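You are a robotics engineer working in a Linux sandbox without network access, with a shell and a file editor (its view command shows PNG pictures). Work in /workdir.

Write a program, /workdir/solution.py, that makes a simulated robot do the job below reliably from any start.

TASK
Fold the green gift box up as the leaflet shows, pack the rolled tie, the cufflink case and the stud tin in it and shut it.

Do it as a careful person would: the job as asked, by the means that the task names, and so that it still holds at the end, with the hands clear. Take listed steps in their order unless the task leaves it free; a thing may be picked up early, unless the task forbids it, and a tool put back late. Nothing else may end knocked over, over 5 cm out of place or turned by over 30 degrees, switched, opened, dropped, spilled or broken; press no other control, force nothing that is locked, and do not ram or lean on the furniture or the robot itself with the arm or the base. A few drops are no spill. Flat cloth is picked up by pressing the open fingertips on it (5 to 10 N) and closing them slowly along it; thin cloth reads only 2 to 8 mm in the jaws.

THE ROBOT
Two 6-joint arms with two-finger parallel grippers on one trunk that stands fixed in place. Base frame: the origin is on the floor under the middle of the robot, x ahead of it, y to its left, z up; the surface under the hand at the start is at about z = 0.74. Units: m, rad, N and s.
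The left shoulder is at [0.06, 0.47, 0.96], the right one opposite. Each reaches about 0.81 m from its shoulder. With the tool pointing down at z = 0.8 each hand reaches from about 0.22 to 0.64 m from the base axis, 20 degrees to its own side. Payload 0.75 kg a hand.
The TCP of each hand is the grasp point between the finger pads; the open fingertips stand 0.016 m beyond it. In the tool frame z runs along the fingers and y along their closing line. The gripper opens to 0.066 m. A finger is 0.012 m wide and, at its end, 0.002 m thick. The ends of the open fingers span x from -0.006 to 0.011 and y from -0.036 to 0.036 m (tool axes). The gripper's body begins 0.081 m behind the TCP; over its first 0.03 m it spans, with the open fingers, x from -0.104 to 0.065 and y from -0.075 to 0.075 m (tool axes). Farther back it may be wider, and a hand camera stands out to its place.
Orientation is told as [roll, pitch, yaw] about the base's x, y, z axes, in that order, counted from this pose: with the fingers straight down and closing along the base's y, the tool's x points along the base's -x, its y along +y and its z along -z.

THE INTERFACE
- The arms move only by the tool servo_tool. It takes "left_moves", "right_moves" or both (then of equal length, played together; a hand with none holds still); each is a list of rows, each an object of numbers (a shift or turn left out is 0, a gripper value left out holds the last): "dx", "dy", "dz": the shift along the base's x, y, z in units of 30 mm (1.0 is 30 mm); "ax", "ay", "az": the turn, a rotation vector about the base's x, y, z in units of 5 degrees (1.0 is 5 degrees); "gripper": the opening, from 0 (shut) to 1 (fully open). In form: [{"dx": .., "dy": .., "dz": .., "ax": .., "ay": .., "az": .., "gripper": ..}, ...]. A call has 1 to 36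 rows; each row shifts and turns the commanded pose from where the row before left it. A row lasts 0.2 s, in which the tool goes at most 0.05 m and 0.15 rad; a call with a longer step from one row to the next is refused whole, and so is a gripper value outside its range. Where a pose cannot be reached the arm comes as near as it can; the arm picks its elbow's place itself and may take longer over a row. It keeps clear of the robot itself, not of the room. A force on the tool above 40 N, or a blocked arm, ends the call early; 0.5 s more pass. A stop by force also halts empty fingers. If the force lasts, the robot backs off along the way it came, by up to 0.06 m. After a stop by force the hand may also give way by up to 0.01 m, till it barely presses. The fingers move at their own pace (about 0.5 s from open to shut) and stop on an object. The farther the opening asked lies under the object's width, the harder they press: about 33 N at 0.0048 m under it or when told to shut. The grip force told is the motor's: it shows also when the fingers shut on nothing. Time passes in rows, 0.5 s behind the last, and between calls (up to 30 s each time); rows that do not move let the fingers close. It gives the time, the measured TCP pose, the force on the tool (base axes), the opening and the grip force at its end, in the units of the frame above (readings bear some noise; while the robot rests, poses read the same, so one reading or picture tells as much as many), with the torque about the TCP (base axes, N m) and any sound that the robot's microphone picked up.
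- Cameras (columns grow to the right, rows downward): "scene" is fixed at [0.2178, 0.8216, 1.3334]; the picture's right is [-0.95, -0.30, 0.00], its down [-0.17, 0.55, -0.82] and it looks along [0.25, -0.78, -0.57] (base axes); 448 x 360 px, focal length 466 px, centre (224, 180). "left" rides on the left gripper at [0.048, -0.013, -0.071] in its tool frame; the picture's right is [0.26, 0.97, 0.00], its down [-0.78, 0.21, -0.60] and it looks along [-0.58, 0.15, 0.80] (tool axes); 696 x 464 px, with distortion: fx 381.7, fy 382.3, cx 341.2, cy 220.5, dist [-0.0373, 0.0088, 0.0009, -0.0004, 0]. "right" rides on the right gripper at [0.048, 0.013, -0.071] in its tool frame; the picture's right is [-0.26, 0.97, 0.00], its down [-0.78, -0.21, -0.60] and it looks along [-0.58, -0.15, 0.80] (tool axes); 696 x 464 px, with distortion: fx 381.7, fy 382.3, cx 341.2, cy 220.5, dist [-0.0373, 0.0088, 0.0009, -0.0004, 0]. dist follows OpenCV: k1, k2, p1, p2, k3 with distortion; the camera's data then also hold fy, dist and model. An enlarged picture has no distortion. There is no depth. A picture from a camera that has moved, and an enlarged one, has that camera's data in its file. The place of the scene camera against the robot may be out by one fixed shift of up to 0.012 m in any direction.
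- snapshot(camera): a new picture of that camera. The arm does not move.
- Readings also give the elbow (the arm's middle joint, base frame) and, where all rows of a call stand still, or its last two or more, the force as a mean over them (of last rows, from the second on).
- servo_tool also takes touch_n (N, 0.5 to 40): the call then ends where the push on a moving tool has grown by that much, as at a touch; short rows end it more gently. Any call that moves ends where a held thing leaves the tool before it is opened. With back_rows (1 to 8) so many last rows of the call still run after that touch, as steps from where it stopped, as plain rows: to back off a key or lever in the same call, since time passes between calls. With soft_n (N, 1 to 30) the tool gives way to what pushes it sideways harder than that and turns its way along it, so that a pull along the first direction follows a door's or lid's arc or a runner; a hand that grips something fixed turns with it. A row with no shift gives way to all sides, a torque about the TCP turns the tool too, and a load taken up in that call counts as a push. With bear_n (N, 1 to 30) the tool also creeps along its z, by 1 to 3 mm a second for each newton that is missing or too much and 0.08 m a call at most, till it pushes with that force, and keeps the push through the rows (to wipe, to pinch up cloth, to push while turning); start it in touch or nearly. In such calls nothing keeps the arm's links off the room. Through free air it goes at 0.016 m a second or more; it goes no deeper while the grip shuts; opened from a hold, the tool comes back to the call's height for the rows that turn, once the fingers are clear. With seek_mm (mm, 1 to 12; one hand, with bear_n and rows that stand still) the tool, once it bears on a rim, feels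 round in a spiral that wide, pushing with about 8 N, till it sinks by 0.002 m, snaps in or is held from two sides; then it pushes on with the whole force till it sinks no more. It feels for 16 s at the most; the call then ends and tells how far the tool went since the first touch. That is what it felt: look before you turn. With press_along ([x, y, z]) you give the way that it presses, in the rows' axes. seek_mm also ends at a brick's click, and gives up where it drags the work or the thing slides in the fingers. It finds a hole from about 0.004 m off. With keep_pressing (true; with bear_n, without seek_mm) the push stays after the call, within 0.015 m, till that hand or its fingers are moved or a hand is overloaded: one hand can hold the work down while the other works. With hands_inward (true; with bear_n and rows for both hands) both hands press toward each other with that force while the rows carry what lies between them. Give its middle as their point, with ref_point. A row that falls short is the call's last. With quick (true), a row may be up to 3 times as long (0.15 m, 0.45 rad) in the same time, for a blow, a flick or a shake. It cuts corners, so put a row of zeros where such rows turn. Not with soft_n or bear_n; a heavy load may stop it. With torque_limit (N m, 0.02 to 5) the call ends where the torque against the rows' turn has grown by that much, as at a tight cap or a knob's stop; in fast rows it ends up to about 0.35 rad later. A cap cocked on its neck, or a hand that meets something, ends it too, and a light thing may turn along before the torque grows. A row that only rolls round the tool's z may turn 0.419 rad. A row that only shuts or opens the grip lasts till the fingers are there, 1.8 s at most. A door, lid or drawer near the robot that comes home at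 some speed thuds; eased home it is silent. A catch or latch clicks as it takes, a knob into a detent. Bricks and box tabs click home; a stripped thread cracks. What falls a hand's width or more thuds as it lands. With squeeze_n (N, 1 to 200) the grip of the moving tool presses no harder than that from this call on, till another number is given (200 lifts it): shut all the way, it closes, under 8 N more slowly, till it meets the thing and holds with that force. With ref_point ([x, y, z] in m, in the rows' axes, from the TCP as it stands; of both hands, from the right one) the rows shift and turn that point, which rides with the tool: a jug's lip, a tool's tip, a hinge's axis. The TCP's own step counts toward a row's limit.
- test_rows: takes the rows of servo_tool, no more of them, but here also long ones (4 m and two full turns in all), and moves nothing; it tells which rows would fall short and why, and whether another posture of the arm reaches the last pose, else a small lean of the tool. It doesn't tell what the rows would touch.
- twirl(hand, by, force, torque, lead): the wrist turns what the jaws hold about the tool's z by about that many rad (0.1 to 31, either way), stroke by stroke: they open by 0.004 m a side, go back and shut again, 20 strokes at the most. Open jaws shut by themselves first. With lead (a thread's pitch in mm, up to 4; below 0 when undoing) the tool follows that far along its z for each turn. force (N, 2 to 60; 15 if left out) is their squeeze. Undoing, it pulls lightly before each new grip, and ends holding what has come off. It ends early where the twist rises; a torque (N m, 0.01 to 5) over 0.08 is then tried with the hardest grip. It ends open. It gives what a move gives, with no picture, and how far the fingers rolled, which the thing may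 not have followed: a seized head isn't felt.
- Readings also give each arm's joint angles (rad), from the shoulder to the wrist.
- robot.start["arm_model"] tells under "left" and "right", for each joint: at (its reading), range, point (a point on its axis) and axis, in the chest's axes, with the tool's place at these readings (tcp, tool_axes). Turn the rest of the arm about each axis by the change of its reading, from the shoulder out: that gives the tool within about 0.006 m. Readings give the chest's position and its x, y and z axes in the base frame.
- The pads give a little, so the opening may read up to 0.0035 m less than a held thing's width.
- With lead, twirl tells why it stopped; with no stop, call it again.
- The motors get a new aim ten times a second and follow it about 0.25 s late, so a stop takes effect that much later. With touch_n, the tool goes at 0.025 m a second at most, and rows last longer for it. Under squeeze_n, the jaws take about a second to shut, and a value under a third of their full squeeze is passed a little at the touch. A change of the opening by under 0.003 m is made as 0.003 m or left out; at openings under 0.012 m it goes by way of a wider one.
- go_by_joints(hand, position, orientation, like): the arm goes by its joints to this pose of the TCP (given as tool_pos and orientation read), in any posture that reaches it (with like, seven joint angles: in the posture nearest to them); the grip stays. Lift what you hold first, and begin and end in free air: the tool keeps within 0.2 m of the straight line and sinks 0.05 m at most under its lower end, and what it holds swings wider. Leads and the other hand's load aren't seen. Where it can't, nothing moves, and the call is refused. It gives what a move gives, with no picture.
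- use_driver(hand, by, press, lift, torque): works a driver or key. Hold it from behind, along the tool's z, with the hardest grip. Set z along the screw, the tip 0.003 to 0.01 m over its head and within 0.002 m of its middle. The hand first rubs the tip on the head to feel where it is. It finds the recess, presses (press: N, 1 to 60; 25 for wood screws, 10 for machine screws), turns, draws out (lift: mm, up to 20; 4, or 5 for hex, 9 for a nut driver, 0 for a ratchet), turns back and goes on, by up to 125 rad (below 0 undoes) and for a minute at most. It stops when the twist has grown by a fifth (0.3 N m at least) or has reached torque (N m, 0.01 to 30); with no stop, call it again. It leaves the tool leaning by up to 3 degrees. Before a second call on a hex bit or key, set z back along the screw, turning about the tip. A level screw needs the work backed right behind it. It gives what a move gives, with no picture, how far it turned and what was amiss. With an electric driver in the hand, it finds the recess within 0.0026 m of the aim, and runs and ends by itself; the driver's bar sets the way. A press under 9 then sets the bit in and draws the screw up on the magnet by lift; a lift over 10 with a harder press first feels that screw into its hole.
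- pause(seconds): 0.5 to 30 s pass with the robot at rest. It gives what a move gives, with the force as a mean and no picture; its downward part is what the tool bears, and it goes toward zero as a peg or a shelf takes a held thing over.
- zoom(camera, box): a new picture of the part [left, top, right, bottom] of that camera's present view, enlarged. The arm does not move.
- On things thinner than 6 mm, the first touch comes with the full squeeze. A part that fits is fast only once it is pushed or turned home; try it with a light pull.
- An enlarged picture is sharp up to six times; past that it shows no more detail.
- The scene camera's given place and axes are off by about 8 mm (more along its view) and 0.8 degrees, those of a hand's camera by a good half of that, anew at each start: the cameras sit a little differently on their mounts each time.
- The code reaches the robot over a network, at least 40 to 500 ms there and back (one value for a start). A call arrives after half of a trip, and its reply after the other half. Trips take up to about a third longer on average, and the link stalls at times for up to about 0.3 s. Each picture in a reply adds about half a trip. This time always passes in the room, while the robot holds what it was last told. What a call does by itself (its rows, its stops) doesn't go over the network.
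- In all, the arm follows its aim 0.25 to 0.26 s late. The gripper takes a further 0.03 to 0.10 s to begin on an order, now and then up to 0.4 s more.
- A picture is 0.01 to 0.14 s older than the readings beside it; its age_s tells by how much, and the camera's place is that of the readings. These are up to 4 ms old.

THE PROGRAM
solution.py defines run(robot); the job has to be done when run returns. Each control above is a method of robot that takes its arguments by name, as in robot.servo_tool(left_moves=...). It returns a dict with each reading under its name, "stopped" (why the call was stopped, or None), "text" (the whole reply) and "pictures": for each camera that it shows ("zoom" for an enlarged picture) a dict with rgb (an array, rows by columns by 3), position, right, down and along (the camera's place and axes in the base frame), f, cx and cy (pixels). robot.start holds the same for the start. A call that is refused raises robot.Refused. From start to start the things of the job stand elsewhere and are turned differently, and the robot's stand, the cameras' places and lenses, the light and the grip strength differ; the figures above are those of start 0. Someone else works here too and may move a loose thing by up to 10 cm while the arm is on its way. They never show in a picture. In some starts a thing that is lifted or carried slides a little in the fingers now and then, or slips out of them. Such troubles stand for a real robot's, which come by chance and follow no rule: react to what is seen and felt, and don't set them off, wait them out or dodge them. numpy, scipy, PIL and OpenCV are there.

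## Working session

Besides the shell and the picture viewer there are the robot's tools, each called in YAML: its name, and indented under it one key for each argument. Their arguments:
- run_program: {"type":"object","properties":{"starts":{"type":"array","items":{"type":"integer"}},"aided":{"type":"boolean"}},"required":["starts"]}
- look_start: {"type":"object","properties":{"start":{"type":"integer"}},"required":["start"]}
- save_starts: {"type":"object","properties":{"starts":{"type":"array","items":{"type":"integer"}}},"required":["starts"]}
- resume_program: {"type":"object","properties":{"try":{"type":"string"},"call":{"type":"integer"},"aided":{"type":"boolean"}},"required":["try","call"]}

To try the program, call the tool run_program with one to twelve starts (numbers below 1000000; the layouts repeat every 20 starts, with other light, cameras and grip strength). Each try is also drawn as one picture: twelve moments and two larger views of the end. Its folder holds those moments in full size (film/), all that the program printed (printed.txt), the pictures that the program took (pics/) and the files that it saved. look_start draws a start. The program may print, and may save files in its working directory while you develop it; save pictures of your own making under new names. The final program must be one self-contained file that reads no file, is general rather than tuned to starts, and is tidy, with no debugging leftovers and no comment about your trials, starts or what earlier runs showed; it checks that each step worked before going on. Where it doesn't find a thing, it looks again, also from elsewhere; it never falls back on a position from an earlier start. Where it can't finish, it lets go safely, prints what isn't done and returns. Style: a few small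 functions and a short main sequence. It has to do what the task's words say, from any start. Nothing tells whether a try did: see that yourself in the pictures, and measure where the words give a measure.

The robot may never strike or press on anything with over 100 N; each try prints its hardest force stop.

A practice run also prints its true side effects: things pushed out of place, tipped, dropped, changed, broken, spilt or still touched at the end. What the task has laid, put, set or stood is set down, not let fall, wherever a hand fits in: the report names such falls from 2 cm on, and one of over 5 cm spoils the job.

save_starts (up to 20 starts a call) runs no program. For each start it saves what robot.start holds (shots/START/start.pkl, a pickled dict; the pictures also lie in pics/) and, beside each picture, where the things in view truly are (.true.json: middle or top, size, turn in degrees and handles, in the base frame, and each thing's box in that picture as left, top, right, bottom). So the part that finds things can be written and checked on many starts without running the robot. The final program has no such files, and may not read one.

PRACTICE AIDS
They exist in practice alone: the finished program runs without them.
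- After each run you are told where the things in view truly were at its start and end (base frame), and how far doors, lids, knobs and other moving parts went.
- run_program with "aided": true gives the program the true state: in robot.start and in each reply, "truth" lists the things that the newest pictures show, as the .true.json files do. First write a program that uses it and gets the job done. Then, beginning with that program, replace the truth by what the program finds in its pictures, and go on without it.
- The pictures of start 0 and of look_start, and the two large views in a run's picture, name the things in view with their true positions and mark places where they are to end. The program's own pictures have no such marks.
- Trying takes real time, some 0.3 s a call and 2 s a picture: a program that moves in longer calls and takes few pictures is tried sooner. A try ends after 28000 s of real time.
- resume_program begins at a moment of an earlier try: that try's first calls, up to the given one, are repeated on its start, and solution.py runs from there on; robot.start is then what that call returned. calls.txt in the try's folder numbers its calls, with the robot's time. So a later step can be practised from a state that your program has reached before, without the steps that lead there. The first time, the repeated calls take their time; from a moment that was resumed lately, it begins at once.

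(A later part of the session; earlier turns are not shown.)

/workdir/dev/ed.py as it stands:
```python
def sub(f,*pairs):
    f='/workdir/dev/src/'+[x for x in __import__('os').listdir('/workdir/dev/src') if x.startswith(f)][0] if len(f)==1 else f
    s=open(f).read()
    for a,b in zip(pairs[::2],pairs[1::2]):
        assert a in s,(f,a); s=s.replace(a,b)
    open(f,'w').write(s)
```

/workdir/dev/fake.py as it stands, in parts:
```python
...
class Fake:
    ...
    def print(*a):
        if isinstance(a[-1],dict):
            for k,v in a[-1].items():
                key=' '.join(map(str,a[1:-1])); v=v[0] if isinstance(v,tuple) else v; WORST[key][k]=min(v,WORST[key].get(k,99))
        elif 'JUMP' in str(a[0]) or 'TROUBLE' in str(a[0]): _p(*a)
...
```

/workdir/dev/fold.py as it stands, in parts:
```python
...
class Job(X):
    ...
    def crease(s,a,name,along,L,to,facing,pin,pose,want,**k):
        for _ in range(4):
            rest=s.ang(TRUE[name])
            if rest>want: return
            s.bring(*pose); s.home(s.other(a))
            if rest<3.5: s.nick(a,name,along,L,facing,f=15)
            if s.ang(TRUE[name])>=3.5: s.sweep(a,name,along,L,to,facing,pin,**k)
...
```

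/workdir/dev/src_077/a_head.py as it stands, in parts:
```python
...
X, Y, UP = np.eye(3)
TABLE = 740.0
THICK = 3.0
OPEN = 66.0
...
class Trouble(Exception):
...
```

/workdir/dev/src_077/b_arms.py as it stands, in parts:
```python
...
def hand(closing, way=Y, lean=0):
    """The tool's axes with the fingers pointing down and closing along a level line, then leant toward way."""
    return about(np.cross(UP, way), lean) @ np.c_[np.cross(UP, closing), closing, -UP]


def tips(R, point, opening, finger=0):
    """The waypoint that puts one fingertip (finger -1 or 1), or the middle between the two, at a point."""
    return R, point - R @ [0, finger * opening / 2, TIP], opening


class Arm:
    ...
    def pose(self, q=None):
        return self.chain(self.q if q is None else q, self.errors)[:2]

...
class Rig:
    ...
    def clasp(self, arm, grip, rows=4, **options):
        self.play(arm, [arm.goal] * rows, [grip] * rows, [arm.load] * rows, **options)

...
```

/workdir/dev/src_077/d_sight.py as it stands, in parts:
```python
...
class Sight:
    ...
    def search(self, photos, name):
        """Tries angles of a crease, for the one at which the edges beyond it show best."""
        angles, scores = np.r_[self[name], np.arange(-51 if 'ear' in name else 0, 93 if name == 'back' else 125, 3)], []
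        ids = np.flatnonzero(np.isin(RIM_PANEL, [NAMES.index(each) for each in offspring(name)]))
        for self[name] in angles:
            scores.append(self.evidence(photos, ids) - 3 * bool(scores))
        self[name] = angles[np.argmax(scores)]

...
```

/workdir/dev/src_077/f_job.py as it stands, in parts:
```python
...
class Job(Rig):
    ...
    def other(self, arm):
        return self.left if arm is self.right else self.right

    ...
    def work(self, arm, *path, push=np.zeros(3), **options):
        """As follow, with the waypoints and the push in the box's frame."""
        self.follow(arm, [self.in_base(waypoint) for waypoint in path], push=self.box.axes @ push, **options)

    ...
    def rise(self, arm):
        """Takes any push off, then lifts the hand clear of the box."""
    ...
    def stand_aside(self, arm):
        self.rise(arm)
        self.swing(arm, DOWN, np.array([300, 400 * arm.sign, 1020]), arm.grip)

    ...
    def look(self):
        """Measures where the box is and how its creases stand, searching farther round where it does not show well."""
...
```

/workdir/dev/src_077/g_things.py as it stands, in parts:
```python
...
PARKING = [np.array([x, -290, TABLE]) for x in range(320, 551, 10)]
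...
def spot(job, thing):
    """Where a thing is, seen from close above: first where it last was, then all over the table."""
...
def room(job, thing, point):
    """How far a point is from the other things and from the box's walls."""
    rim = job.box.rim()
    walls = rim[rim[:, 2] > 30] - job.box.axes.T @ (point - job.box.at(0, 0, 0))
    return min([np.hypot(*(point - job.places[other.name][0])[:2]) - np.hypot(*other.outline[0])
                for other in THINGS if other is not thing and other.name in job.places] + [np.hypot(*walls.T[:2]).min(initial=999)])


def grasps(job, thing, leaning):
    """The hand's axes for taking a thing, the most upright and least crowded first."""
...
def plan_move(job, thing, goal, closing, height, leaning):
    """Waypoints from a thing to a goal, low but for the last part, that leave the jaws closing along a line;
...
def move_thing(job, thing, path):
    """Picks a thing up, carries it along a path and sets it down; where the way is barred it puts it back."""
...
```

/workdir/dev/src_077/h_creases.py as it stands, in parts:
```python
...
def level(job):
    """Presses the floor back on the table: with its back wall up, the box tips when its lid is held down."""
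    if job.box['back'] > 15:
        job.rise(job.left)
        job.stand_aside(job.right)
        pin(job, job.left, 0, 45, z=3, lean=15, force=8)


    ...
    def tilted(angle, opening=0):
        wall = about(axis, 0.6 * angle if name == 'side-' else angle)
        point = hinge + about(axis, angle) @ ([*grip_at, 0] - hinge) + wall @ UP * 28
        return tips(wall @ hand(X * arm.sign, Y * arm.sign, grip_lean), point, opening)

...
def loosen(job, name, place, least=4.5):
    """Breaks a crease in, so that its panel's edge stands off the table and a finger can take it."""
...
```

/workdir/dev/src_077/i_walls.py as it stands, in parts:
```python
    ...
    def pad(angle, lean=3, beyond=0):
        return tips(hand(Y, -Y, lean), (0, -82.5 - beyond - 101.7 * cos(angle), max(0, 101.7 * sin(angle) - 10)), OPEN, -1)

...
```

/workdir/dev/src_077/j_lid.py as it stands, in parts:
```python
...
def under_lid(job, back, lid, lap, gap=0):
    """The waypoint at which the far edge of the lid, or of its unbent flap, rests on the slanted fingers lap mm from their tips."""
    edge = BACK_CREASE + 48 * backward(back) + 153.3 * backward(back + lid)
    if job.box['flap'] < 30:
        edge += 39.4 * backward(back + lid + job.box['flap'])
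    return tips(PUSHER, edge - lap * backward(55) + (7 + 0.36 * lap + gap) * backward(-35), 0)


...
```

```bash
cd /workdir; for s in 37 51 44; do echo == $s; awk '/^lock_front/{n++} n==1' runs/077_start$s/fine.txt | grep ' r \[' | sed -n '3,18p' | sed 's/be[-+]=[0-9]* //g; s/w-=1//; s/  */ /g' | cut -c1-170; done
```

```text
== 37
 452 r [ 5.3 -154.5 77.2] [ 4.6 -99.5 77.3] w 55.0 F [-8.3 -9.4 1.3] | [335. -7. 0.] s-=77 s+=76 fe-=81 fe+=79 F=47 T=55 I=4 
 453 r [ 5.1 -126.4 80. ] [ 4.2 -71.5 80.1] w 54.9 F [ -6.8 -11.2 0.6] | [335. -7. 0.] s-=77 s+=75 fe-=83 fe+=82 F=67 T=56 I=4 
 454 r [ 4.9 -104.3 74.4] [ 4. -49.5 74.4] w 54.8 F [ -7.6 -12.6 2.3] | [335. -7. 0.] s-=77 s+=75 fe-=93 fe+=94 F=82 T=58 I=4 
 455 r [ 4.5 -97.2 65.3] [ 3.7 -42.2 65.2] w 55.1 F [-5.3 -7.7 6.3] | [335. -7. 0.] s-=80 s+=78 fe-=100 fe+=102 F=84 T=68 I=8 
 456 r [ 5.4 -93.7 50.3] [ 4.6 -38.3 49.9] w 55.4 F [-4.4 -4.8 8.3] | [334. -7. 0.] s-=88 s+=88 fe-=101 fe+=105 F=85 T=85 I=12 
 457 r [ 3.9 -106.8 70.8] [ 3.3 -51.8 70.3] w 55.0 F [ 8.9 11.7 -3. ] | [334. -7. 0.] s-=82 s+=80 fe-=87 fe+=87 F=76 T=68 I=6 
 458 r [ 4.6 -96.8 63.7] [ 3.7 -41.7 63.4] w 55.1 F [-7.2 -8.4 5.7] | [334. -7. 0.] s-=83 s+=82 fe-=92 fe+=95 F=81 T=73 I=8 
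 459 r [ 4.3 -94.4 48.8] [ 3.3 -39.2 48. ] w 55.3 F [-5.8 -5.7 6.7] | [334. -7. 0.] s-=90 s+=90 fe-=92 fe+=95 F=81 T=92 I=11 
 460 r [ 4.3 -82.7 37.9] [ 3.6 -38.4 37.2] w 44.4 F [-6.9 -8.9 9.3] | [334. -7. 0.] s-=91 s+=92 fe-=93 fe+=94 F=84 T=87 I=31 
 461 r [ 4. -95.2 16.9] [ 3.6 -50.1 14.9] w 45.1 F [2. 5.7 6.4] | [334. -7. 0.] s-=90 s+=90 fe-=90 fe+=90 F=89 T=97 I=57 
 462 r [ 4.7 -93.1 12.7] [ 3.9 -51.8 11.1] w 41.3 F [1.6 3.7 6.5] | [334. -7. 0.] s-=90 s+=90 fe-=90 fe+=90 F=89 T=97 I=61 
 463 r [ 4.4 -88.4 10.7] [ 3.9 -51.5 9.9] w 36.9 F [3.1 9.2 8.6] | [334. -7. 0.] s-=90 s+=90 fe-=90 fe+=90 F=89 T=97 I=62 
 464 r [ 4.3 -81. 9.2] [ 3.8 -51.6 9.1] w 29.4 F [ 7.1 21.8 14.9] | [334. -7. 0.] s-=90 s+=90 fe-=90 fe+=90 F=89 T=97 I=62 
 465 r [ 4.2 -81. 9. ] [ 3.7 -52.3 9. ] w 28.7 F [ 7.6 19.8 14. ] | [334. -7. 0.] s-=90 s+=90 fe-=90 fe+=90 F=89 T=95 I=64 
 466 r [ 3.8 -76. 10.2] [ 3.4 -52.4 10.3] w 23.6 F [-2.9 -2.3 -0.8] | [334. -7. 0.] s-=90 s+=90 fe-=90 fe+=90 F=89 T=95 I=65 
 467 r [ 3.7 -76.1 10.2] [ 3.2 -53. 10.2] w 23.1 F [ 8.2 14.4 -0.8] | [334. -7. 0.] s-=90 s+=90 fe-=90 fe+=90 F=89 T=94 I=66 
== 51
 481 r [ -5.8 -166.7 76. ] [ -5.2 -111.7 76.3] w 55.0 F [ -7.8 -10.9 1.5] | [337. 4. -1.] s-=78 s+=78 fe-=82 fe+=80 F=46 T=54 I=8 
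 482 r [ -5. -137.9 78.9] [ -3.9 -83.2 79.2] w 54.7 F [ -7.4 -11.7 0.5] | [336. 4. -1.] s-=78 s+=77 fe-=83 fe+=82 F=65 T=56 I=8 
 483 r [ -4.4 -116.8 73.4] [ -3.5 -62.1 73.4] w 54.7 F [ -6.5 -12.4 1.5] | [336. 4. -1.] s-=78 s+=77 fe-=89 fe+=90 F=79 T=59 I=9 
 484 r [ -3.9 -110.7 63.4] [ -3.5 -55.7 63.8] w 55.0 F [ -6.8 -11.5 4.7] | [336. 5. -1.] s-=81 s+=80 fe-=96 fe+=98 F=82 T=68 I=13 
 485 r [ -4.2 -107.8 48.7] [ -3.6 -52.8 48.2] w 55.0 F [-6.9 -9. 6. ] | [336. 5. -1.] s-=89 s+=89 fe-=96 fe+=98 F=82 T=87 I=16 
 486 r [ -4.7 -118.9 70.1] [ -4.1 -64.2 69.8] w 54.7 F [ 7.8 10.5 -3.6] | [336. 5. -1.] s-=83 s+=82 fe-=87 fe+=86 F=74 T=69 I=9 
 487 r [ -4.7 -111.7 63.3] [ -4.1 -56.7 63.1] w 55.0 F [ -7. -10.6 5.5] | [336. 5. -1.] s-=83 s+=83 fe-=89 fe+=91 F=78 T=74 I=12 
 488 r [ -4.6 -108.5 48.2] [ -4. -53.5 47.6] w 55.0 F [-6.5 -9.9 7.8] | [336. 5. -1.] s-=90 s+=90 fe-=90 fe+=92 F=78 T=92 I=14 
 489 r [ -4.5 -96.5 38.2] [ -4.2 -52.3 37.7] w 44.2 F [-5.9 -9.5 8.4] | [336. 5. -1.] s-=91 s+=91 fe-=92 fe+=93 F=83 T=83 I=37 
 490 r [ -5.1 -106.7 17.5] [ -4.4 -62. 15.7] w 44.8 F [2.3 5.4 6.9] | [336. 5. -1.] s-=90 s+=90 fe-=90 fe+=90 F=89 T=97 I=57 
 491 r [ -4.7 -105.7 12.9] [ -4.3 -63.5 11.4] w 42.2 F [2.2 7.2 6.7] | [336. 5. -1.] s-=90 s+=90 fe-=90 fe+=90 F=89 T=97 I=61 
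 492 r [ -4.7 -99.7 11.4] [ -4.3 -63.2 10.8] w 36.5 F [ 4.8 12.6 10.3] | [336. 5. -1.] s-=90 s+=90 fe-=90 fe+=90 F=89 T=97 I=62 
 493 r [ -5. -92.5 9.2] [ -4.7 -63.1 9.4] w 29.4 F [10.2 24.6 13.4] | [336. 5. -1.] s-=90 s+=90 fe-=90 fe+=90 F=89 T=97 I=62 
 494 r [ -5.4 -92.8 9.1] [ -5. -63.4 9.4] w 29.4 F [ 6.8 20.2 14.2] | [336. 4. -1.] s-=90 s+=90 fe-=90 fe+=90 F=89 T=95 I=64 
 495 r [ -4.7 -87.2 11.7] [ -4.5 -64.2 12. ] w 23.0 F [-1.8 0.1 0.1] | [335. 4. -1.] s-=90 s+=90 fe-=90 fe+=90 F=89 T=95 I=65 
 496 r [ -4.6 -86.9 11.8] [ -4.4 -64.5 12.1] w 22.4 F [-0.4 1.5 0. ] | [335. 4. -1.] s-=90 s+=90 fe-=90 fe+=90 F=89 T=94 I=67 
== 44
 467 r [ 2.3 -163. 76. ] [ 2.3 -105.7 75.4] w 57.3 F [-8.3 -9.4 1.4] | [333. -5. 3.] s-=78 s+=78 fe-=80 fe+=80 F=47 T=55 I=5 
 468 r [ 3.6 -134.4 80.2] [ 3.6 -77.3 79.8] w 57.1 F [ -8.9 -11.7 1.2] | [333. -5. 3.] s-=78 s+=77 fe-=83 fe+=83 F=67 T=56 I=5 
 469 r [ 3.9 -114.3 74.2] [ 4.3 -57.3 73.9] w 57.0 F [ -7.4 -10.9 1.6] | [332. -4. 3.] s-=78 s+=77 fe-=92 fe+=92 F=81 T=60 I=5 
 470 r [ 4.2 -109.3 65.2] [ 4.3 -52. 64.8] w 57.3 F [-4.7 -9.8 5.8] | [332. -4. 3.] s-=81 s+=80 fe-=96 fe+=98 F=81 T=70 I=10 
 471 r [ 3.9 -105. 48.5] [ 4.2 -47.7 47.9] w 57.3 F [ -5.7 -10.2 7. ] | [332. -4. 3.] s-=90 s+=90 fe-=97 fe+=99 F=82 T=90 I=13 
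 472 r [ 1. -114.7 70.7] [ 1.1 -57.6 69.9] w 57.1 F [ 9.6 10.3 -2.9] | [332. -4. 3.] s-=84 s+=81 fe-=87 fe+=86 F=76 T=70 I=6 
 473 r [ 2.2 -105.3 62.2] [ 1.8 -48. 61.8] w 57.3 F [ -8.9 -11.2 5.4] | [332. -4. 3.] s-=84 s+=83 fe-=91 fe+=95 F=81 T=75 I=9 
 474 r [ 2. -104.4 48.5] [ 1.8 -47.1 47.6] w 57.3 F [ -8.2 -10.3 7. ] | [332. -4. 3.] s-=90 s+=90 fe-=89 fe+=93 F=80 T=93 I=12 
 475 r [ 4. -89.4 37.5] [ 4. -44.6 36.9] w 44.8 F [0.5 0.7 8.5] | [332. -4. 3.] s-=90 s+=92 fe-=90 fe+=93 F=83 T=83 I=38 
 476 r [ 2.3 -102.8 16. ] [ 2.8 -57.5 14.1] w 45.4 F [4. 6.4 4.4] | [332. -4. 3.] s-=90 s+=90 fe-=90 fe+=90 F=88 T=91 I=66 
 477 r [ 2.3 -99.6 11.9] [ 2.5 -58.9 10.3] w 40.7 F [0.1 3.2 7.7] | [332. -4. 3.] s-=90 s+=90 fe-=90 fe+=90 F=89 T=94 I=67 
 478 r [ 2.4 -94.9 9.7] [ 2.3 -58.5 8.8] w 36.5 F [ 6.7 13.1 9. ] | [332. -4. 3.] s-=90 s+=90 fe-=90 fe+=90 F=89 T=94 I=67 
 479 r [ 1.8 -89.5 7.1] [ 1.8 -58. 6.9] w 31.5 F [ 6.3 17.8 11.2] | [332. -4. 3.] s-=90 s+=90 fe-=90 fe+=90 F=89 T=93 I=67 
 480 r [ 1.5 -88.9 6.5] [ 1.5 -58.7 6.5] w 30.2 F [ 7.4 18.5 12.5] | [332. -4. 3.] s-=90 s+=90 fe-=90 fe+=90 F=89 T=92 I=70 
 481 r [ 0.6 -82.4 7.9] [ 0.5 -59.4 8. ] w 23.0 F [ 0.8 2.7 -2.7] | [332. -4. 3.] s-=90 s+=90 fe-=90 fe+=90 F=89 T=89 I=73 
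 482 r [ 1.6 -82.2 7.8] [ 1.5 -61.8 8. ] w 20.4 F [ 9.4 11.7 -1.7] | [331. -4. 3.] s-=90 s+=89 fe-=90 fe+=90 F=89 T=84 I=81 
```

```bash
cd /workdir; for s in 37 51 44 46; do echo == $s; awk '/^lock_front/{n++} n==1' runs/077_start$s/fine.txt | grep ' r \[' | sed -n '17,36p' | sed 's/be[-+]=[0-9]* //g; s/w-=1//; s/s-=.* F=/F=/; s/  */ /g' | cut -c1-130 | awk 'NR%2==1 || NR>14'; done
```

```text
== 37
 466 r [ 3.8 -76. 10.2] [ 3.4 -52.4 10.3] w 23.6 F [-2.9 -2.3 -0.8] | [334. -7. 0.] F=89 T=95 I=65 
 468 r [ 3.5 -76.1 9.9] [ 3.1 -53.1 10. ] w 23.0 F [ 7.7 14.3 0.3] | [334. -7. 0.] F=89 T=94 I=66 
 470 r [ 3. -76.1 9.7] [ 2.6 -54.9 9.8] w 21.2 F [ 7.1 12.2 -0.1] | [334. -7. 0.] F=89 T=89 I=74 
 472 r [ 3.9 -75.9 9.6] [ 3.6 -57.1 9.7] w 18.8 F [4. 5.3 0. ] | [333. -7. 0.] F=89 T=82 I=84 
 474 r [ 4.1 -75.9 9.8] [ 3.8 -57.4 9.9] w 18.5 F [ 1.9 4.3 -0.5] | [333. -7. 0.] F=89 T=81 I=86 
 476 r [ 4. -75.9 10. ] [ 3.7 -57.6 10.1] w 18.3 F [ 1.9 4.3 -0.7] | [333. -7. 0.] F=89 T=80 I=87 
 478 r [ 4. -75.9 10.2] [ 3.7 -57.5 10.3] w 18.4 F [ 2.4 4.4 -0.1] | [333. -7. 0.] F=89 T=80 I=87 
 480 r [ 3.8 -76.2 10.5] [ 3.5 -57.6 10.6] w 18.6 F [ 1.9 5.9 -0.2] | [333. -7. 0.] F=89 T=80 I=87 
 481 r [ 1.1 -76.9 2.1] [ 0.7 -56.2 2.1] w 20.7 F [ 1.4 6.9 15.5] | [333. -7. 0.] F=89 T=80 I=87 
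 482 r [ 1.1 -76. 4.3] [ 0.7 -56.3 4.2] w 19.7 F [-1. 1.3 -3.4] | [333. -7. 0.] F=89 T=80 I=87 B=1 tilt 1
 483 r [ 1.5 -81. 6.4] [ 0.8 -50.8 6.2] w 30.2 F [-0.3 2.6 -6.6] | [333. -7. 0.] F=88 T=79 I=81 
 484 r [ -0.9 -82. 105. ] [ -1.5 -52.3 104.3] w 29.7 F [ 0.5 -0.7 -6.2] | [333. -7. 0.] F=50 T=56 I=51 
 485 r [ 4.7 -71.4 114. ] [ 4.7 -71.4 114. ] w 0.0 F [ 8.6 11.9 -2.4] | [333. -7. 0.] F=50 T=56 I=51 
== 51
 495 r [ -4.7 -87.2 11.7] [ -4.5 -64.2 12. ] w 23.0 F [-1.8 0.1 0.1] | [335. 4. -1.] F=89 T=95 I=65 
 497 r [ -5.4 -86.9 11.9] [ -5.2 -64.5 12.2] w 22.4 F [0.3 1.6 0.5] | [336. 4. -1.] F=89 T=93 I=68 
 499 r [ -5.2 -86.8 12.2] [ -5. -64.7 12.5] w 22.1 F [-0.2 2. -0.3] | [336. 4. -1.] F=89 T=92 I=68 
 501 r [ -6.3 -86.3 12.6] [ -5.8 -67.1 12.8] w 19.2 F [-1.4 -0.4 0.6] | [336. 4. 0.] F=89 T=84 I=81 
 503 r [ -5.6 -87.3 11.9] [ -5.2 -68.1 12.2] w 19.2 F [2.3 3.9 0.1] | [336. 5. 0.] F=89 T=83 I=82 
 505 r [ -6.2 -87.5 13.6] [ -5.8 -68.6 13.8] w 18.9 F [ 1.8 4.9 -5.9] | [336. 5. 0.] F=89 T=82 I=84 tilt 1
 507 r [ -6.5 -86.5 14.2] [ -6. -67.9 14.4] w 18.6 F [-0.3 2.6 -6.2] | [336. 4. 0.] F=89 T=81 I=85 B=1 tilt 1
 509 r [ -4.2 -86.7 14.7] [ -4.1 -67.8 14.9] w 18.9 F [ 2.9 6. -4.8] | [335. 4. -1.] F=89 T=81 I=85 B=1 tilt 1
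 510 r [ -8.9 -89.3 2. ] [ -8.7 -66.3 2.2] w 23.0 F [ 5.1 11.9 15.3] | [335. 4. -1.] F=89 T=81 I=85 
 511 r [ -8.9 -90.6 6.2] [ -8.7 -67.2 6. ] w 23.4 F [ 3.7 11.6 -9.9] | [335. 4. -1.] F=89 T=80 I=87 B=1 tilt 1
 512 r [ -8.1 -94.1 7.6] [ -7.9 -63.4 7.5] w 30.7 F [ 4. 9.5 -8. ] | [335. 4. -1.] F=88 T=79 I=83 
 513 r [-13. -95.6 108.2] [-12.8 -65.2 107.6] w 30.4 F [-0.7 -2. -6.8] | [335. 4. -1.] F=50 T=56 I=50 
 514 r [ 1. -80.3 116. ] [ 1. -80.3 116. ] w 0.0 F [ 0. -1.6 -5.4] | [335. 4. -1.] F=50 T=56 I=50 
== 44
 481 r [ 0.6 -82.4 7.9] [ 0.5 -59.4 8. ] w 23.0 F [ 0.8 2.7 -2.7] | [332. -4. 3.] F=89 T=89 I=73 
 483 r [ 1.2 -82.2 7.7] [ 1.2 -65.3 7.7] w 16.9 F [7.2 8.2 0.1] | [331. -4. 3.] F=89 T=76 I=93 
 485 r [ 1.3 -81.4 8.1] [ 1.1 -72.9 8. ] w 8.5 F [10.6 13.8 -1.7] | [330. -5. 2.] F=90 T=71 I=109 
 487 r [ 1.5 -80.7 9.4] [ 1.3 -72.4 9.2] w 8.3 F [-3.6 -5.7 -1.3] | [330. -5. 2.] F=90 T=71 I=109 
 489 r [ 0.6 -81.5 10. ] [ 0.6 -73. 9.9] w 8.5 F [-2.7 -2.6 -3.6] | [330. -4. 3.] F=90 T=71 I=109 tilt 1
 491 r [ 0.9 -81.5 11. ] [ 0.8 -72.7 10.8] w 8.8 F [-6. -6.9 -4.4] | [330. -4. 3.] F=90 T=71 I=109 B=1 tilt 1
 493 r [ 0.8 -81.2 10.8] [ 0.8 -72.2 10.8] w 9.0 F [-4. -7.1 -4. ] | [331. -4. 3.] F=90 T=71 I=109 B=1 tilt 1
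 495 r [ 0.9 -81.2 11.6] [ 0.8 -72. 11.5] w 9.2 F [-4. -7.6 -4.1] | [331. -4. 3.] F=90 T=72 I=108 B=1 tilt 1
 496 r [ -1.1 -81.7 2.8] [ -1.2 -72.5 2.7] w 9.2 F [ 0.4 0.9 18.3] | [331. -4. 3.] F=90 T=77 I=103 
 497 r [ -1.5 -81.5 4.8] [ -1.6 -72.4 4.7] w 9.1 F [-1.3 1.8 -8.9] | [331. -4. 3.] F=90 T=77 I=103 tilt 1
 498 r [ -0.6 -92.1 7.7] [ -0.8 -62. 7.2] w 30.1 F [ 0. 0.9 -6.2] | [331. -4. 3.] F=90 T=77 I=102 
 499 r [ -2.2 -94. 108.8] [ -2.5 -63.9 107.9] w 30.1 F [-0.4 -2.2 -6.2] | [331. -4. 3.] F=90 T=77 I=102 
 500 r [ 2.4 -76.1 114.4] [ 2.4 -76.1 114.4] w 0.0 F [10. 12.5 -1.7] | [331. -4. 3.] F=90 T=77 I=102 
== 46
 464 r [ 1.9 -79.5 9.2] [ 1.8 -58.6 9.2] w 20.9 F [0.7 3.3 0.4] | [337. 0. 1.] F=89 T=85 I=80 
 466 r [ 1.4 -79. 8.4] [ 1.4 -65.3 8.4] w 13.7 F [ 9.9 14.8 0.2] | [337. 0. 1.] F=89 T=72 I=102 
 468 r [ 0.5 -79.1 8.9] [ 0.5 -70.5 8.8] w 8.6 F [ 8.7 13.4 -3. ] | [337. 0. 1.] F=90 T=71 I=109 
 470 r [ 1. -79.3 9.1] [ 1. -70.7 9. ] w 8.6 F [ 7.8 12.6 -2.6] | [336. 0. 1.] F=90 T=71 I=109 
 472 r [ 1.7 -79.5 9.6] [ 1.6 -70.9 9.5] w 8.6 F [ 6.4 12.6 -2.7] | [336. 0. 0.] F=90 T=71 I=109 
 474 r [ 1.8 -79.5 10.5] [ 1.7 -70.9 10.4] w 8.6 F [ 4. 9.5 -0.7] | [335. 0. 0.] F=90 T=71 I=109 tilt 1
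 476 r [ 1.5 -78.8 11.4] [ 1.3 -69.8 11.3] w 9.0 F [ 0.9 5.2 -7. ] | [335. -1. 0.] F=90 T=71 I=109 B=1 tilt 1
 478 r [ 1.2 -79. 11.7] [ 1. -69.6 11.6] w 9.4 F [ 5.5 10.6 -6.5] | [335. -1. 0.] F=90 T=71 I=109 B=1 tilt 1
 479 r [ -0.5 -79.5 2.3] [ -0.6 -70.1 2.2] w 9.4 F [-1.1 2.3 16.5] | [334. -1. 0.] F=90 T=74 I=106 
 480 r [ -1.4 -79. 5.3] [ -1.6 -69.7 5.1] w 9.4 F [ 0.2 3.2 -8.5] | [335. -1. 0.] F=90 T=74 I=106 B=1 tilt 1
 481 r [ 3.4 -90.7 7.5] [ 2.8 -60.5 6.9] w 30.2 F [ 0.6 1.1 -5.5] | [334. -1. 0.] F=90 T=74 I=105 
 482 r [ 4. -90.2 109.4] [ 3.2 -60. 108.6] w 30.2 F [ 2.9 0.8 -6.3] | [334. -1. 0.] F=90 T=74 I=105 
 483 r [ 6. -72.1 114.5] [ 6. -72.1 114.5] w 0.0 F [ 8.8 11.3 -2.1] | [334. -1. 0.] F=90 T=74 I=105 
```

```bash
cd /workdir; for d in runs/073_* runs/076_* runs/077_*; do awk '/^lock_front/{n++} n==1' $d/fine.txt | grep ' r \[' | sed -n '11,31p' | python3 -c "
import sys,re
L=sys.stdin.readlines()
if L:
    o=[]
    for i in (0,1,4,6,8,10,12,20):
        if i<len(L):
            m=re.search(r'w (\S+).*F=(\d+) T=(\d+) I=(\d+)',L[i]); o.append('%s/%s w%.0f'%(m[3],m[4],float(m[1])) if m else '?')
    print('$d'[5:].replace('_start',' '),' | '.join(o))
"; done
```

```text
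073 24 88/32 w45 | 98/54 w45 | 97/62 w31 | 94/66 w24 | 92/69 w23 | 71/109 w9 | 71/109 w8 | 72/108 w9
073 25 87/28 w44 | 92/61 w45 | 96/63 w29 | 94/67 w24 | 86/78 w21 | 71/109 w8 | 72/108 w8 | 74/105 w10
073 26 71/49 w45 | 78/83 w46 | 81/86 w33 | 76/94 w18 | 71/109 w9 | 71/109 w8 | 71/110 w8 | 70/110 w9
073 28 73/48 w44 | 85/75 w45 | 86/78 w32 | 82/84 w20 | 70/109 w10 | 71/109 w8 | 71/109 w8 | 71/108 w10
073 29 87/28 w44 | 93/60 w45 | 96/63 w32 | 94/66 w23 | 92/69 w22 | 85/80 w20 | 71/109 w8 | 72/108 w9
073 30 89/29 w45 | 98/55 w46 | 97/62 w31 | 95/65 w24 | 89/73 w21 | 71/109 w8 | 71/109 w8 | 71/109 w8
073 31 86/30 w45 | 93/66 w45 | 93/67 w29 | 90/72 w22 | 84/81 w19 | 71/109 w9 | 71/109 w8 | 71/109 w9
073 33 82/37 w46 | 95/62 w46 | 96/64 w32 | 93/67 w23 | 81/86 w18 | 71/109 w9 | 72/108 w8 | 74/106 w10
073 34 88/29 w46 | 96/55 w46 | 97/62 w32 | 94/65 w24 | 89/73 w21 | 85/79 w20 | 72/108 w8 | 72/108 w9
073 35 81/37 w45 | 91/65 w46 | 94/65 w29 | 92/68 w23 | 87/77 w20 | 70/105 w12 | 71/109 w8 | 71/109 w9
076 24 83/36 w45 | 96/62 w45 | 96/63 w32 | 94/66 w23 | 91/70 w21 | 77/91 w16 | 71/109 w8 | 71/109 w8
076 27 86/30 w46 | 94/62 w44 | 95/64 w31 | 93/67 w24 | 83/83 w20 | 70/107 w11 | 71/109 w8 | 72/108 w9
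076 32 80/41 w44 | 97/60 w45 | 97/62 w31 | 95/65 w23 | 90/72 w21 | 76/93 w16 | 73/107 w8 | 73/107 w9
076 36 83/35 w46 | 91/70 w44 | 91/71 w33 | 86/77 w21 | 75/95 w16 | 71/109 w8 | 72/109 w8 | 72/108 w10
076 37 78/39 w45 | 43/90 w46 | 76/94 w30 | 74/97 w16 | 72/109 w9 | 71/109 w9 | 71/109 w9 | 71/109 w10
076 38 83/35 w45 | 89/69 w45 | 91/70 w32 | 88/75 w21 | 80/86 w18 | 71/109 w8 | 71/110 w8 | 71/109 w9
076 39 88/27 w44 | 95/62 w45 | 96/64 w32 | 94/67 w23 | 90/71 w22 | 71/109 w9 | 71/109 w8 | 72/108 w9
076 40 87/31 w44 | 98/60 w45 | 96/63 w31 | 94/66 w24 | 79/88 w18 | 71/109 w9 | 71/109 w8 | 71/109 w9
076 41 91/29 w45 | 98/52 w46 | 96/62 w32 | 96/64 w25 | 82/84 w20 | 71/109 w9 | 71/109 w8 | 76/103 w11
076 42 85/34 w46 | 97/57 w46 | 97/62 w31 | 95/65 w24 | 92/69 w23 | 73/98 w15 | 71/109 w8 | 72/108 w9
076 43 78/40 w45 | 88/68 w46 | 91/70 w31 | 89/74 w22 | 78/91 w17 | 71/109 w8 | 71/109 w8 | 71/109 w9
076 46 88/25 w45 | 94/61 w46 | 95/64 w32 | 93/67 w23 | 88/75 w21 | 72/109 w9 | 72/109 w9 | 72/109 w9
077 36 77/42 w47 | 83/78 w44 | 84/82 w33 | 77/92 w18 | 71/109 w8 | 71/109 w8 | 71/109 w8 | 71/109 w9
077 37 87/31 w44 | 97/57 w45 | 97/62 w29 | 95/65 w24 | 94/66 w23 | 89/74 w21 | 82/84 w19 | 80/87 w19
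077 39 88/26 w45 | 97/55 w46 | 96/62 w31 | 96/63 w25 | 86/78 w21 | 69/109 w10 | 71/109 w8 | 74/106 w9
077 44 83/38 w45 | 91/66 w45 | 93/67 w32 | 89/73 w23 | 76/93 w17 | 71/109 w8 | 71/109 w8 | 72/108 w9
077 46 83/36 w44 | 88/68 w45 | 90/72 w31 | 85/80 w21 | 72/102 w14 | 71/109 w9 | 71/109 w9 | 71/109 w9
077 47 81/37 w45 | 89/63 w46 | 96/63 w29 | 94/66 w24 | 84/80 w20 | 74/97 w15 | 72/108 w8 | 75/104 w12
077 51 83/37 w44 | 97/57 w45 | 97/62 w29 | 95/65 w23 | 93/68 w22 | 92/68 w22 | 84/81 w19 | 81/85 w19
```

```bash
cd /workdir; grep -E '^ +52[0-4] ' runs/077_start47/fine.txt | sed 's/be[-+]=[0-9]* //g; s/s-=.* F=/F=/; s/  */ /g' | cut -c1-130
python3 - <<'E'
import sys; sys.path.insert(0,'dev')
from ed import sub
sub('i','''def lock_front(job):''','''def squeeze_home(job):
    """Pinches the inner wall against the front wall. The pads' friction holds its tabs down on the floor, so the hand rocks."""
    arm = job.right
    astride = lambda lean, z=12: tips(hand(Y, -Y, lean), (0, -78, z), 0)
    for force in 14, 20, 26, 32, 32, 32, 32, 32:
        job.work(arm, astride(-7), squeeze_n=force)
        job.work(arm, astride(4), astride(0), pace=3)
        if arm.width < 11.5:
            break
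    else:
        raise Trouble('the inner wall does not go home')
    for force in 12, 6, 3:
        job.clasp(arm, 0, squeeze_n=force)
    job.work(arm, astride(0, 8), pace=2, push=-UP * 15)
    job.work(arm, astride(0, 9))
    job.clasp(arm, 30, squeeze_n=30)


def lock_front(job):''','''    for force in 14, 18, 30, 12, 8, 5, 3:
        job.work(arm, tips(hand(Y), (0, -78, 12), 0), squeeze_n=force)
        job.clasp(arm, 0)
    job.work(arm, tips(hand(Y), (0, -78, 8), 0), pace=2, push=-UP * 15)
    job.work(arm, tips(hand(Y), (0, -78, 12), 0))
    job.clasp(arm, 30, squeeze_n=30)
''','''    squeeze_home(job)
''')
sub('h','''    job.rise(holder)
    job.work(arm, tilted(0), tilted(0, 30))
''','''    if arm.width > 1:
        job.loose.add(name)
    job.rise(holder)
    job.work(arm, tilted(0), tilted(0, 30))
''','''    job.work(arm, pose(6, span, 2, OPEN, lift=30), pace=10)
    job.look()
''','''    job.work(arm, pose(6, span, 2, OPEN, lift=30), pace=10)
    job.look()
    if job.box['side+'] > 3.5:
        job.loose.add('side+')
''','def loosen(job, name, place, least=4.5):','def loosen(job, name, place):','lambda: job.box[name] > least, attempt, tries=8','lambda: name in job.loose or job.box[name] > 8, attempt, tries=8',
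'''    level(job)
    job.look()''','''    job.loose.discard(crease.name)
    level(job)
    job.look()''')
sub('i','''    job.work(arm, pad(60, 25), pad(57, 32, 37), pace=9)
''','''    job.work(arm, pad(60, 25), pad(57, 32, 37), pace=9)
    job.loose.discard('front')
''')
sub('j',"LID_PARTS[0].place, least=8)","LID_PARTS[0].place)",'''under_lid(job, 35, 5, 10, 25), pace=10)
''','''under_lid(job, 35, 5, 10, 25), pace=10)
    job.loose.discard('back')
''')
sub('f','''        self.places = {}
''','''        self.places = {}
        self.loose = set()
''')
sub('g','''PARKING = [np.array([x, -290, TABLE]) for x in range(320, 551, 10)]
''','''PARKING = [np.array([x, -290, TABLE]) for x in range(320, 551, 10)]
RELAY = [np.array([x, 50, TABLE + THICK]) for x in range(300, 411, 10)]
''','def grasps(job, thing, leaning):','def grasps(job, arm, thing, leaning):','''    arm, (foot, yaw) = job.right, job.places[thing.name]
''','''    foot, yaw = job.places[thing.name]
''','(0, 15, 25, 35, -20, -35)','(0, 15, 25, 35, 47, -20, -35)','def plan_move(job, thing,','def plan_move(job, arm, thing,','''    arm, foot = job.right, job.places[thing.name][0]
''','''    foot = job.places[thing.name][0]
''','in grasps(job, thing, leaning)','in grasps(job, arm, thing, leaning)','def move_thing(job, thing, path):','def move_thing(job, arm, thing, path):','''    arm, (R, p, _) = job.right, path[0]
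''','''    R, p, _ = path[0]
    job.stand_aside(job.other(arm))
''','''    """Sets a thing down out of the folding's way, where the upright hand can fetch it."""
    spot(job, thing)
    goal = max(PARKING, key=lambda place: min(room(job, thing, place), 62) + place[0] / 100)
    path = plan_move(job, thing, goal, Y, 42, leaning=True)
    if path is None:
        raise Trouble(f'the {thing.name} is out of reach')
    move_thing(job, thing, path)
    spot(job, thing)
''','''    """Sets a thing down out of the folding's way, where the upright right hand can fetch it;
    one that lies too far over for that hand is first brought nearer by the left."""
    spot(job, thing)
    for arm, places in (job.right, PARKING), (job.left, RELAY):
        goal = max(places, key=lambda place: min(room(job, thing, place), 62) + place[0] / 100)
        path = plan_move(job, arm, thing, goal, Y, 42, leaning=True)
        if path:
            move_thing(job, arm, thing, path)
            return spot(job, thing)
    raise Trouble(f'the {thing.name} is out of reach')
''')
sub('j','plan_move(job, thing,','plan_move(job, job.right, thing,','move_thing(job, thing, path)','move_thing(job, job.right, thing, path)')
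E
cat dev/t16.py; grep -E '^ +[0-9]+ r ' runs/077_start36/fine.txt | awk '$1>=575 && $1<=590' | cut -c1-110
```

```text
 520 r [ 1.9 -83. 14.1] [ 2. -73.4 14.1] w 9.6 F [ -9. -14.2 -2.5] | [341. 0. 0.] F=90 T=74 I=106 B=1 w-=1 tilt 1
 521 r [ 1.4 -82.7 14.4] [ 1.8 -70.5 14.5] w 12.2 F [ -7.1 -13.8 -2.3] | [342. 0. 1.] F=90 T=74 I=104 B=1 w-=1 tilt 1
 522 r [ 2. -82.4 14.8] [ 2.3 -70. 14.9] w 12.5 F [ -7. -13.4 -2.5] | [342. 0. 1.] F=90 T=75 I=104 B=2 w-=1 tilt 2
 523 r [ -0.6 -82.6 2.9] [ -0.4 -73.6 3. ] w 9.0 F [ 0.9 -0.1 1.8] | [342. 0. 1.] F=90 T=77 I=103 w-=1
 524 l [ 3.8 62.8 8.4] [ 3.8 62.8 8.4] w 0.0 F [-1.7 0.9 1.7] | [342. 0. 1.] F=90 T=77 I=103 w-=1
"""which places of things can be parked / fetched (kinematics only)"""
import sys; sys.argv=['x']; exec(open('/workdir/dev/fake.py').read().split("V='-v'")[0]); V=False
import traceback, collections
clear.report=lambda *a:{}
rng=np.random.default_rng(1); cases=[]
for n in range(20):
    T={**things(n+20),**things(n)}
    for t in THINGS:
        c=T.get(t.name,{'centre':[.208,-.159],'yaw':0}); cases.append((n,t,1000*np.array(c['centre'][:2]),c['yaw']))
_p=print; print=lambda *a:None; final.print=print
bad=collections.Counter()
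for rep in range(4):
  for n,t,xy,yaw in cases:
    job=Job(Fake(n)); job.box.state[POSE]=400,200,0
    for a in job.arms: a.errors=rng.normal(size=11)*ARM_DOUBT[:11]*.7
    xy=xy+rng.normal(size=2)*(4 if rep<3 else 40)
    job.places={t.name:(np.r_[xy,TABLE],yaw)}
    try: final.park(job,t)
    except Trouble as e:
        _p(rep,n,t.name,xy.round(),round(yaw),e,[(f.name,f.lineno) for f in traceback.extract_tb(sys.exc_info()[2])[-3:]])
   575 r [103.4  46.4  26.5] [64.4 46.3 26.4] w 39.0 F [2.1 1.9 4.9] | [378. -80.  -2.] s-=89 s+=92 fe-=90 fe+
   576 r [89.1 44.9 23.3] [87.1 44.8 23.3] w 2.0 F [-2.1 -2.2  5.2] | [373. -79.  -2.] s-=89 s+=91 fe-=90 fe+=
   583 r [ 65.2  45.4 115.5] [ 63.5  45.4 114.4] w 2.0 F [ 6.9 10.7 -6.3] | [360. -77.  -2.] s-=89 s+=90 fe-=9
   584 r [82.6 46.9 60.8] [80.7 46.9 60.4] w 2.0 F [-12.3 -10.5   0.2] | [374. -77.  -2.] s-=89 s+=90 fe-=90 f
   587 r [104.3  44.7  30.7] [74.3 44.7 30.7] w 30.0 F [-5.5 -5.2  2.5] | [381. -79.  -3.] s-=89 s+=90 fe-=90 
   588 r [107.2  44.1 105.3] [ 77.2  44.4 105.4] w 30.0 F [-0.1 -0.  -6. ] | [381. -79.  -3.] s-=89 s+=90 fe-=
   590 r [ -36.9 -118.4  319.2] [-102.9 -116.5  318.2] w 66.0 F [7.8 8.  2.7] | [381. -79.  -3.] s-=89 s+=90 f
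```

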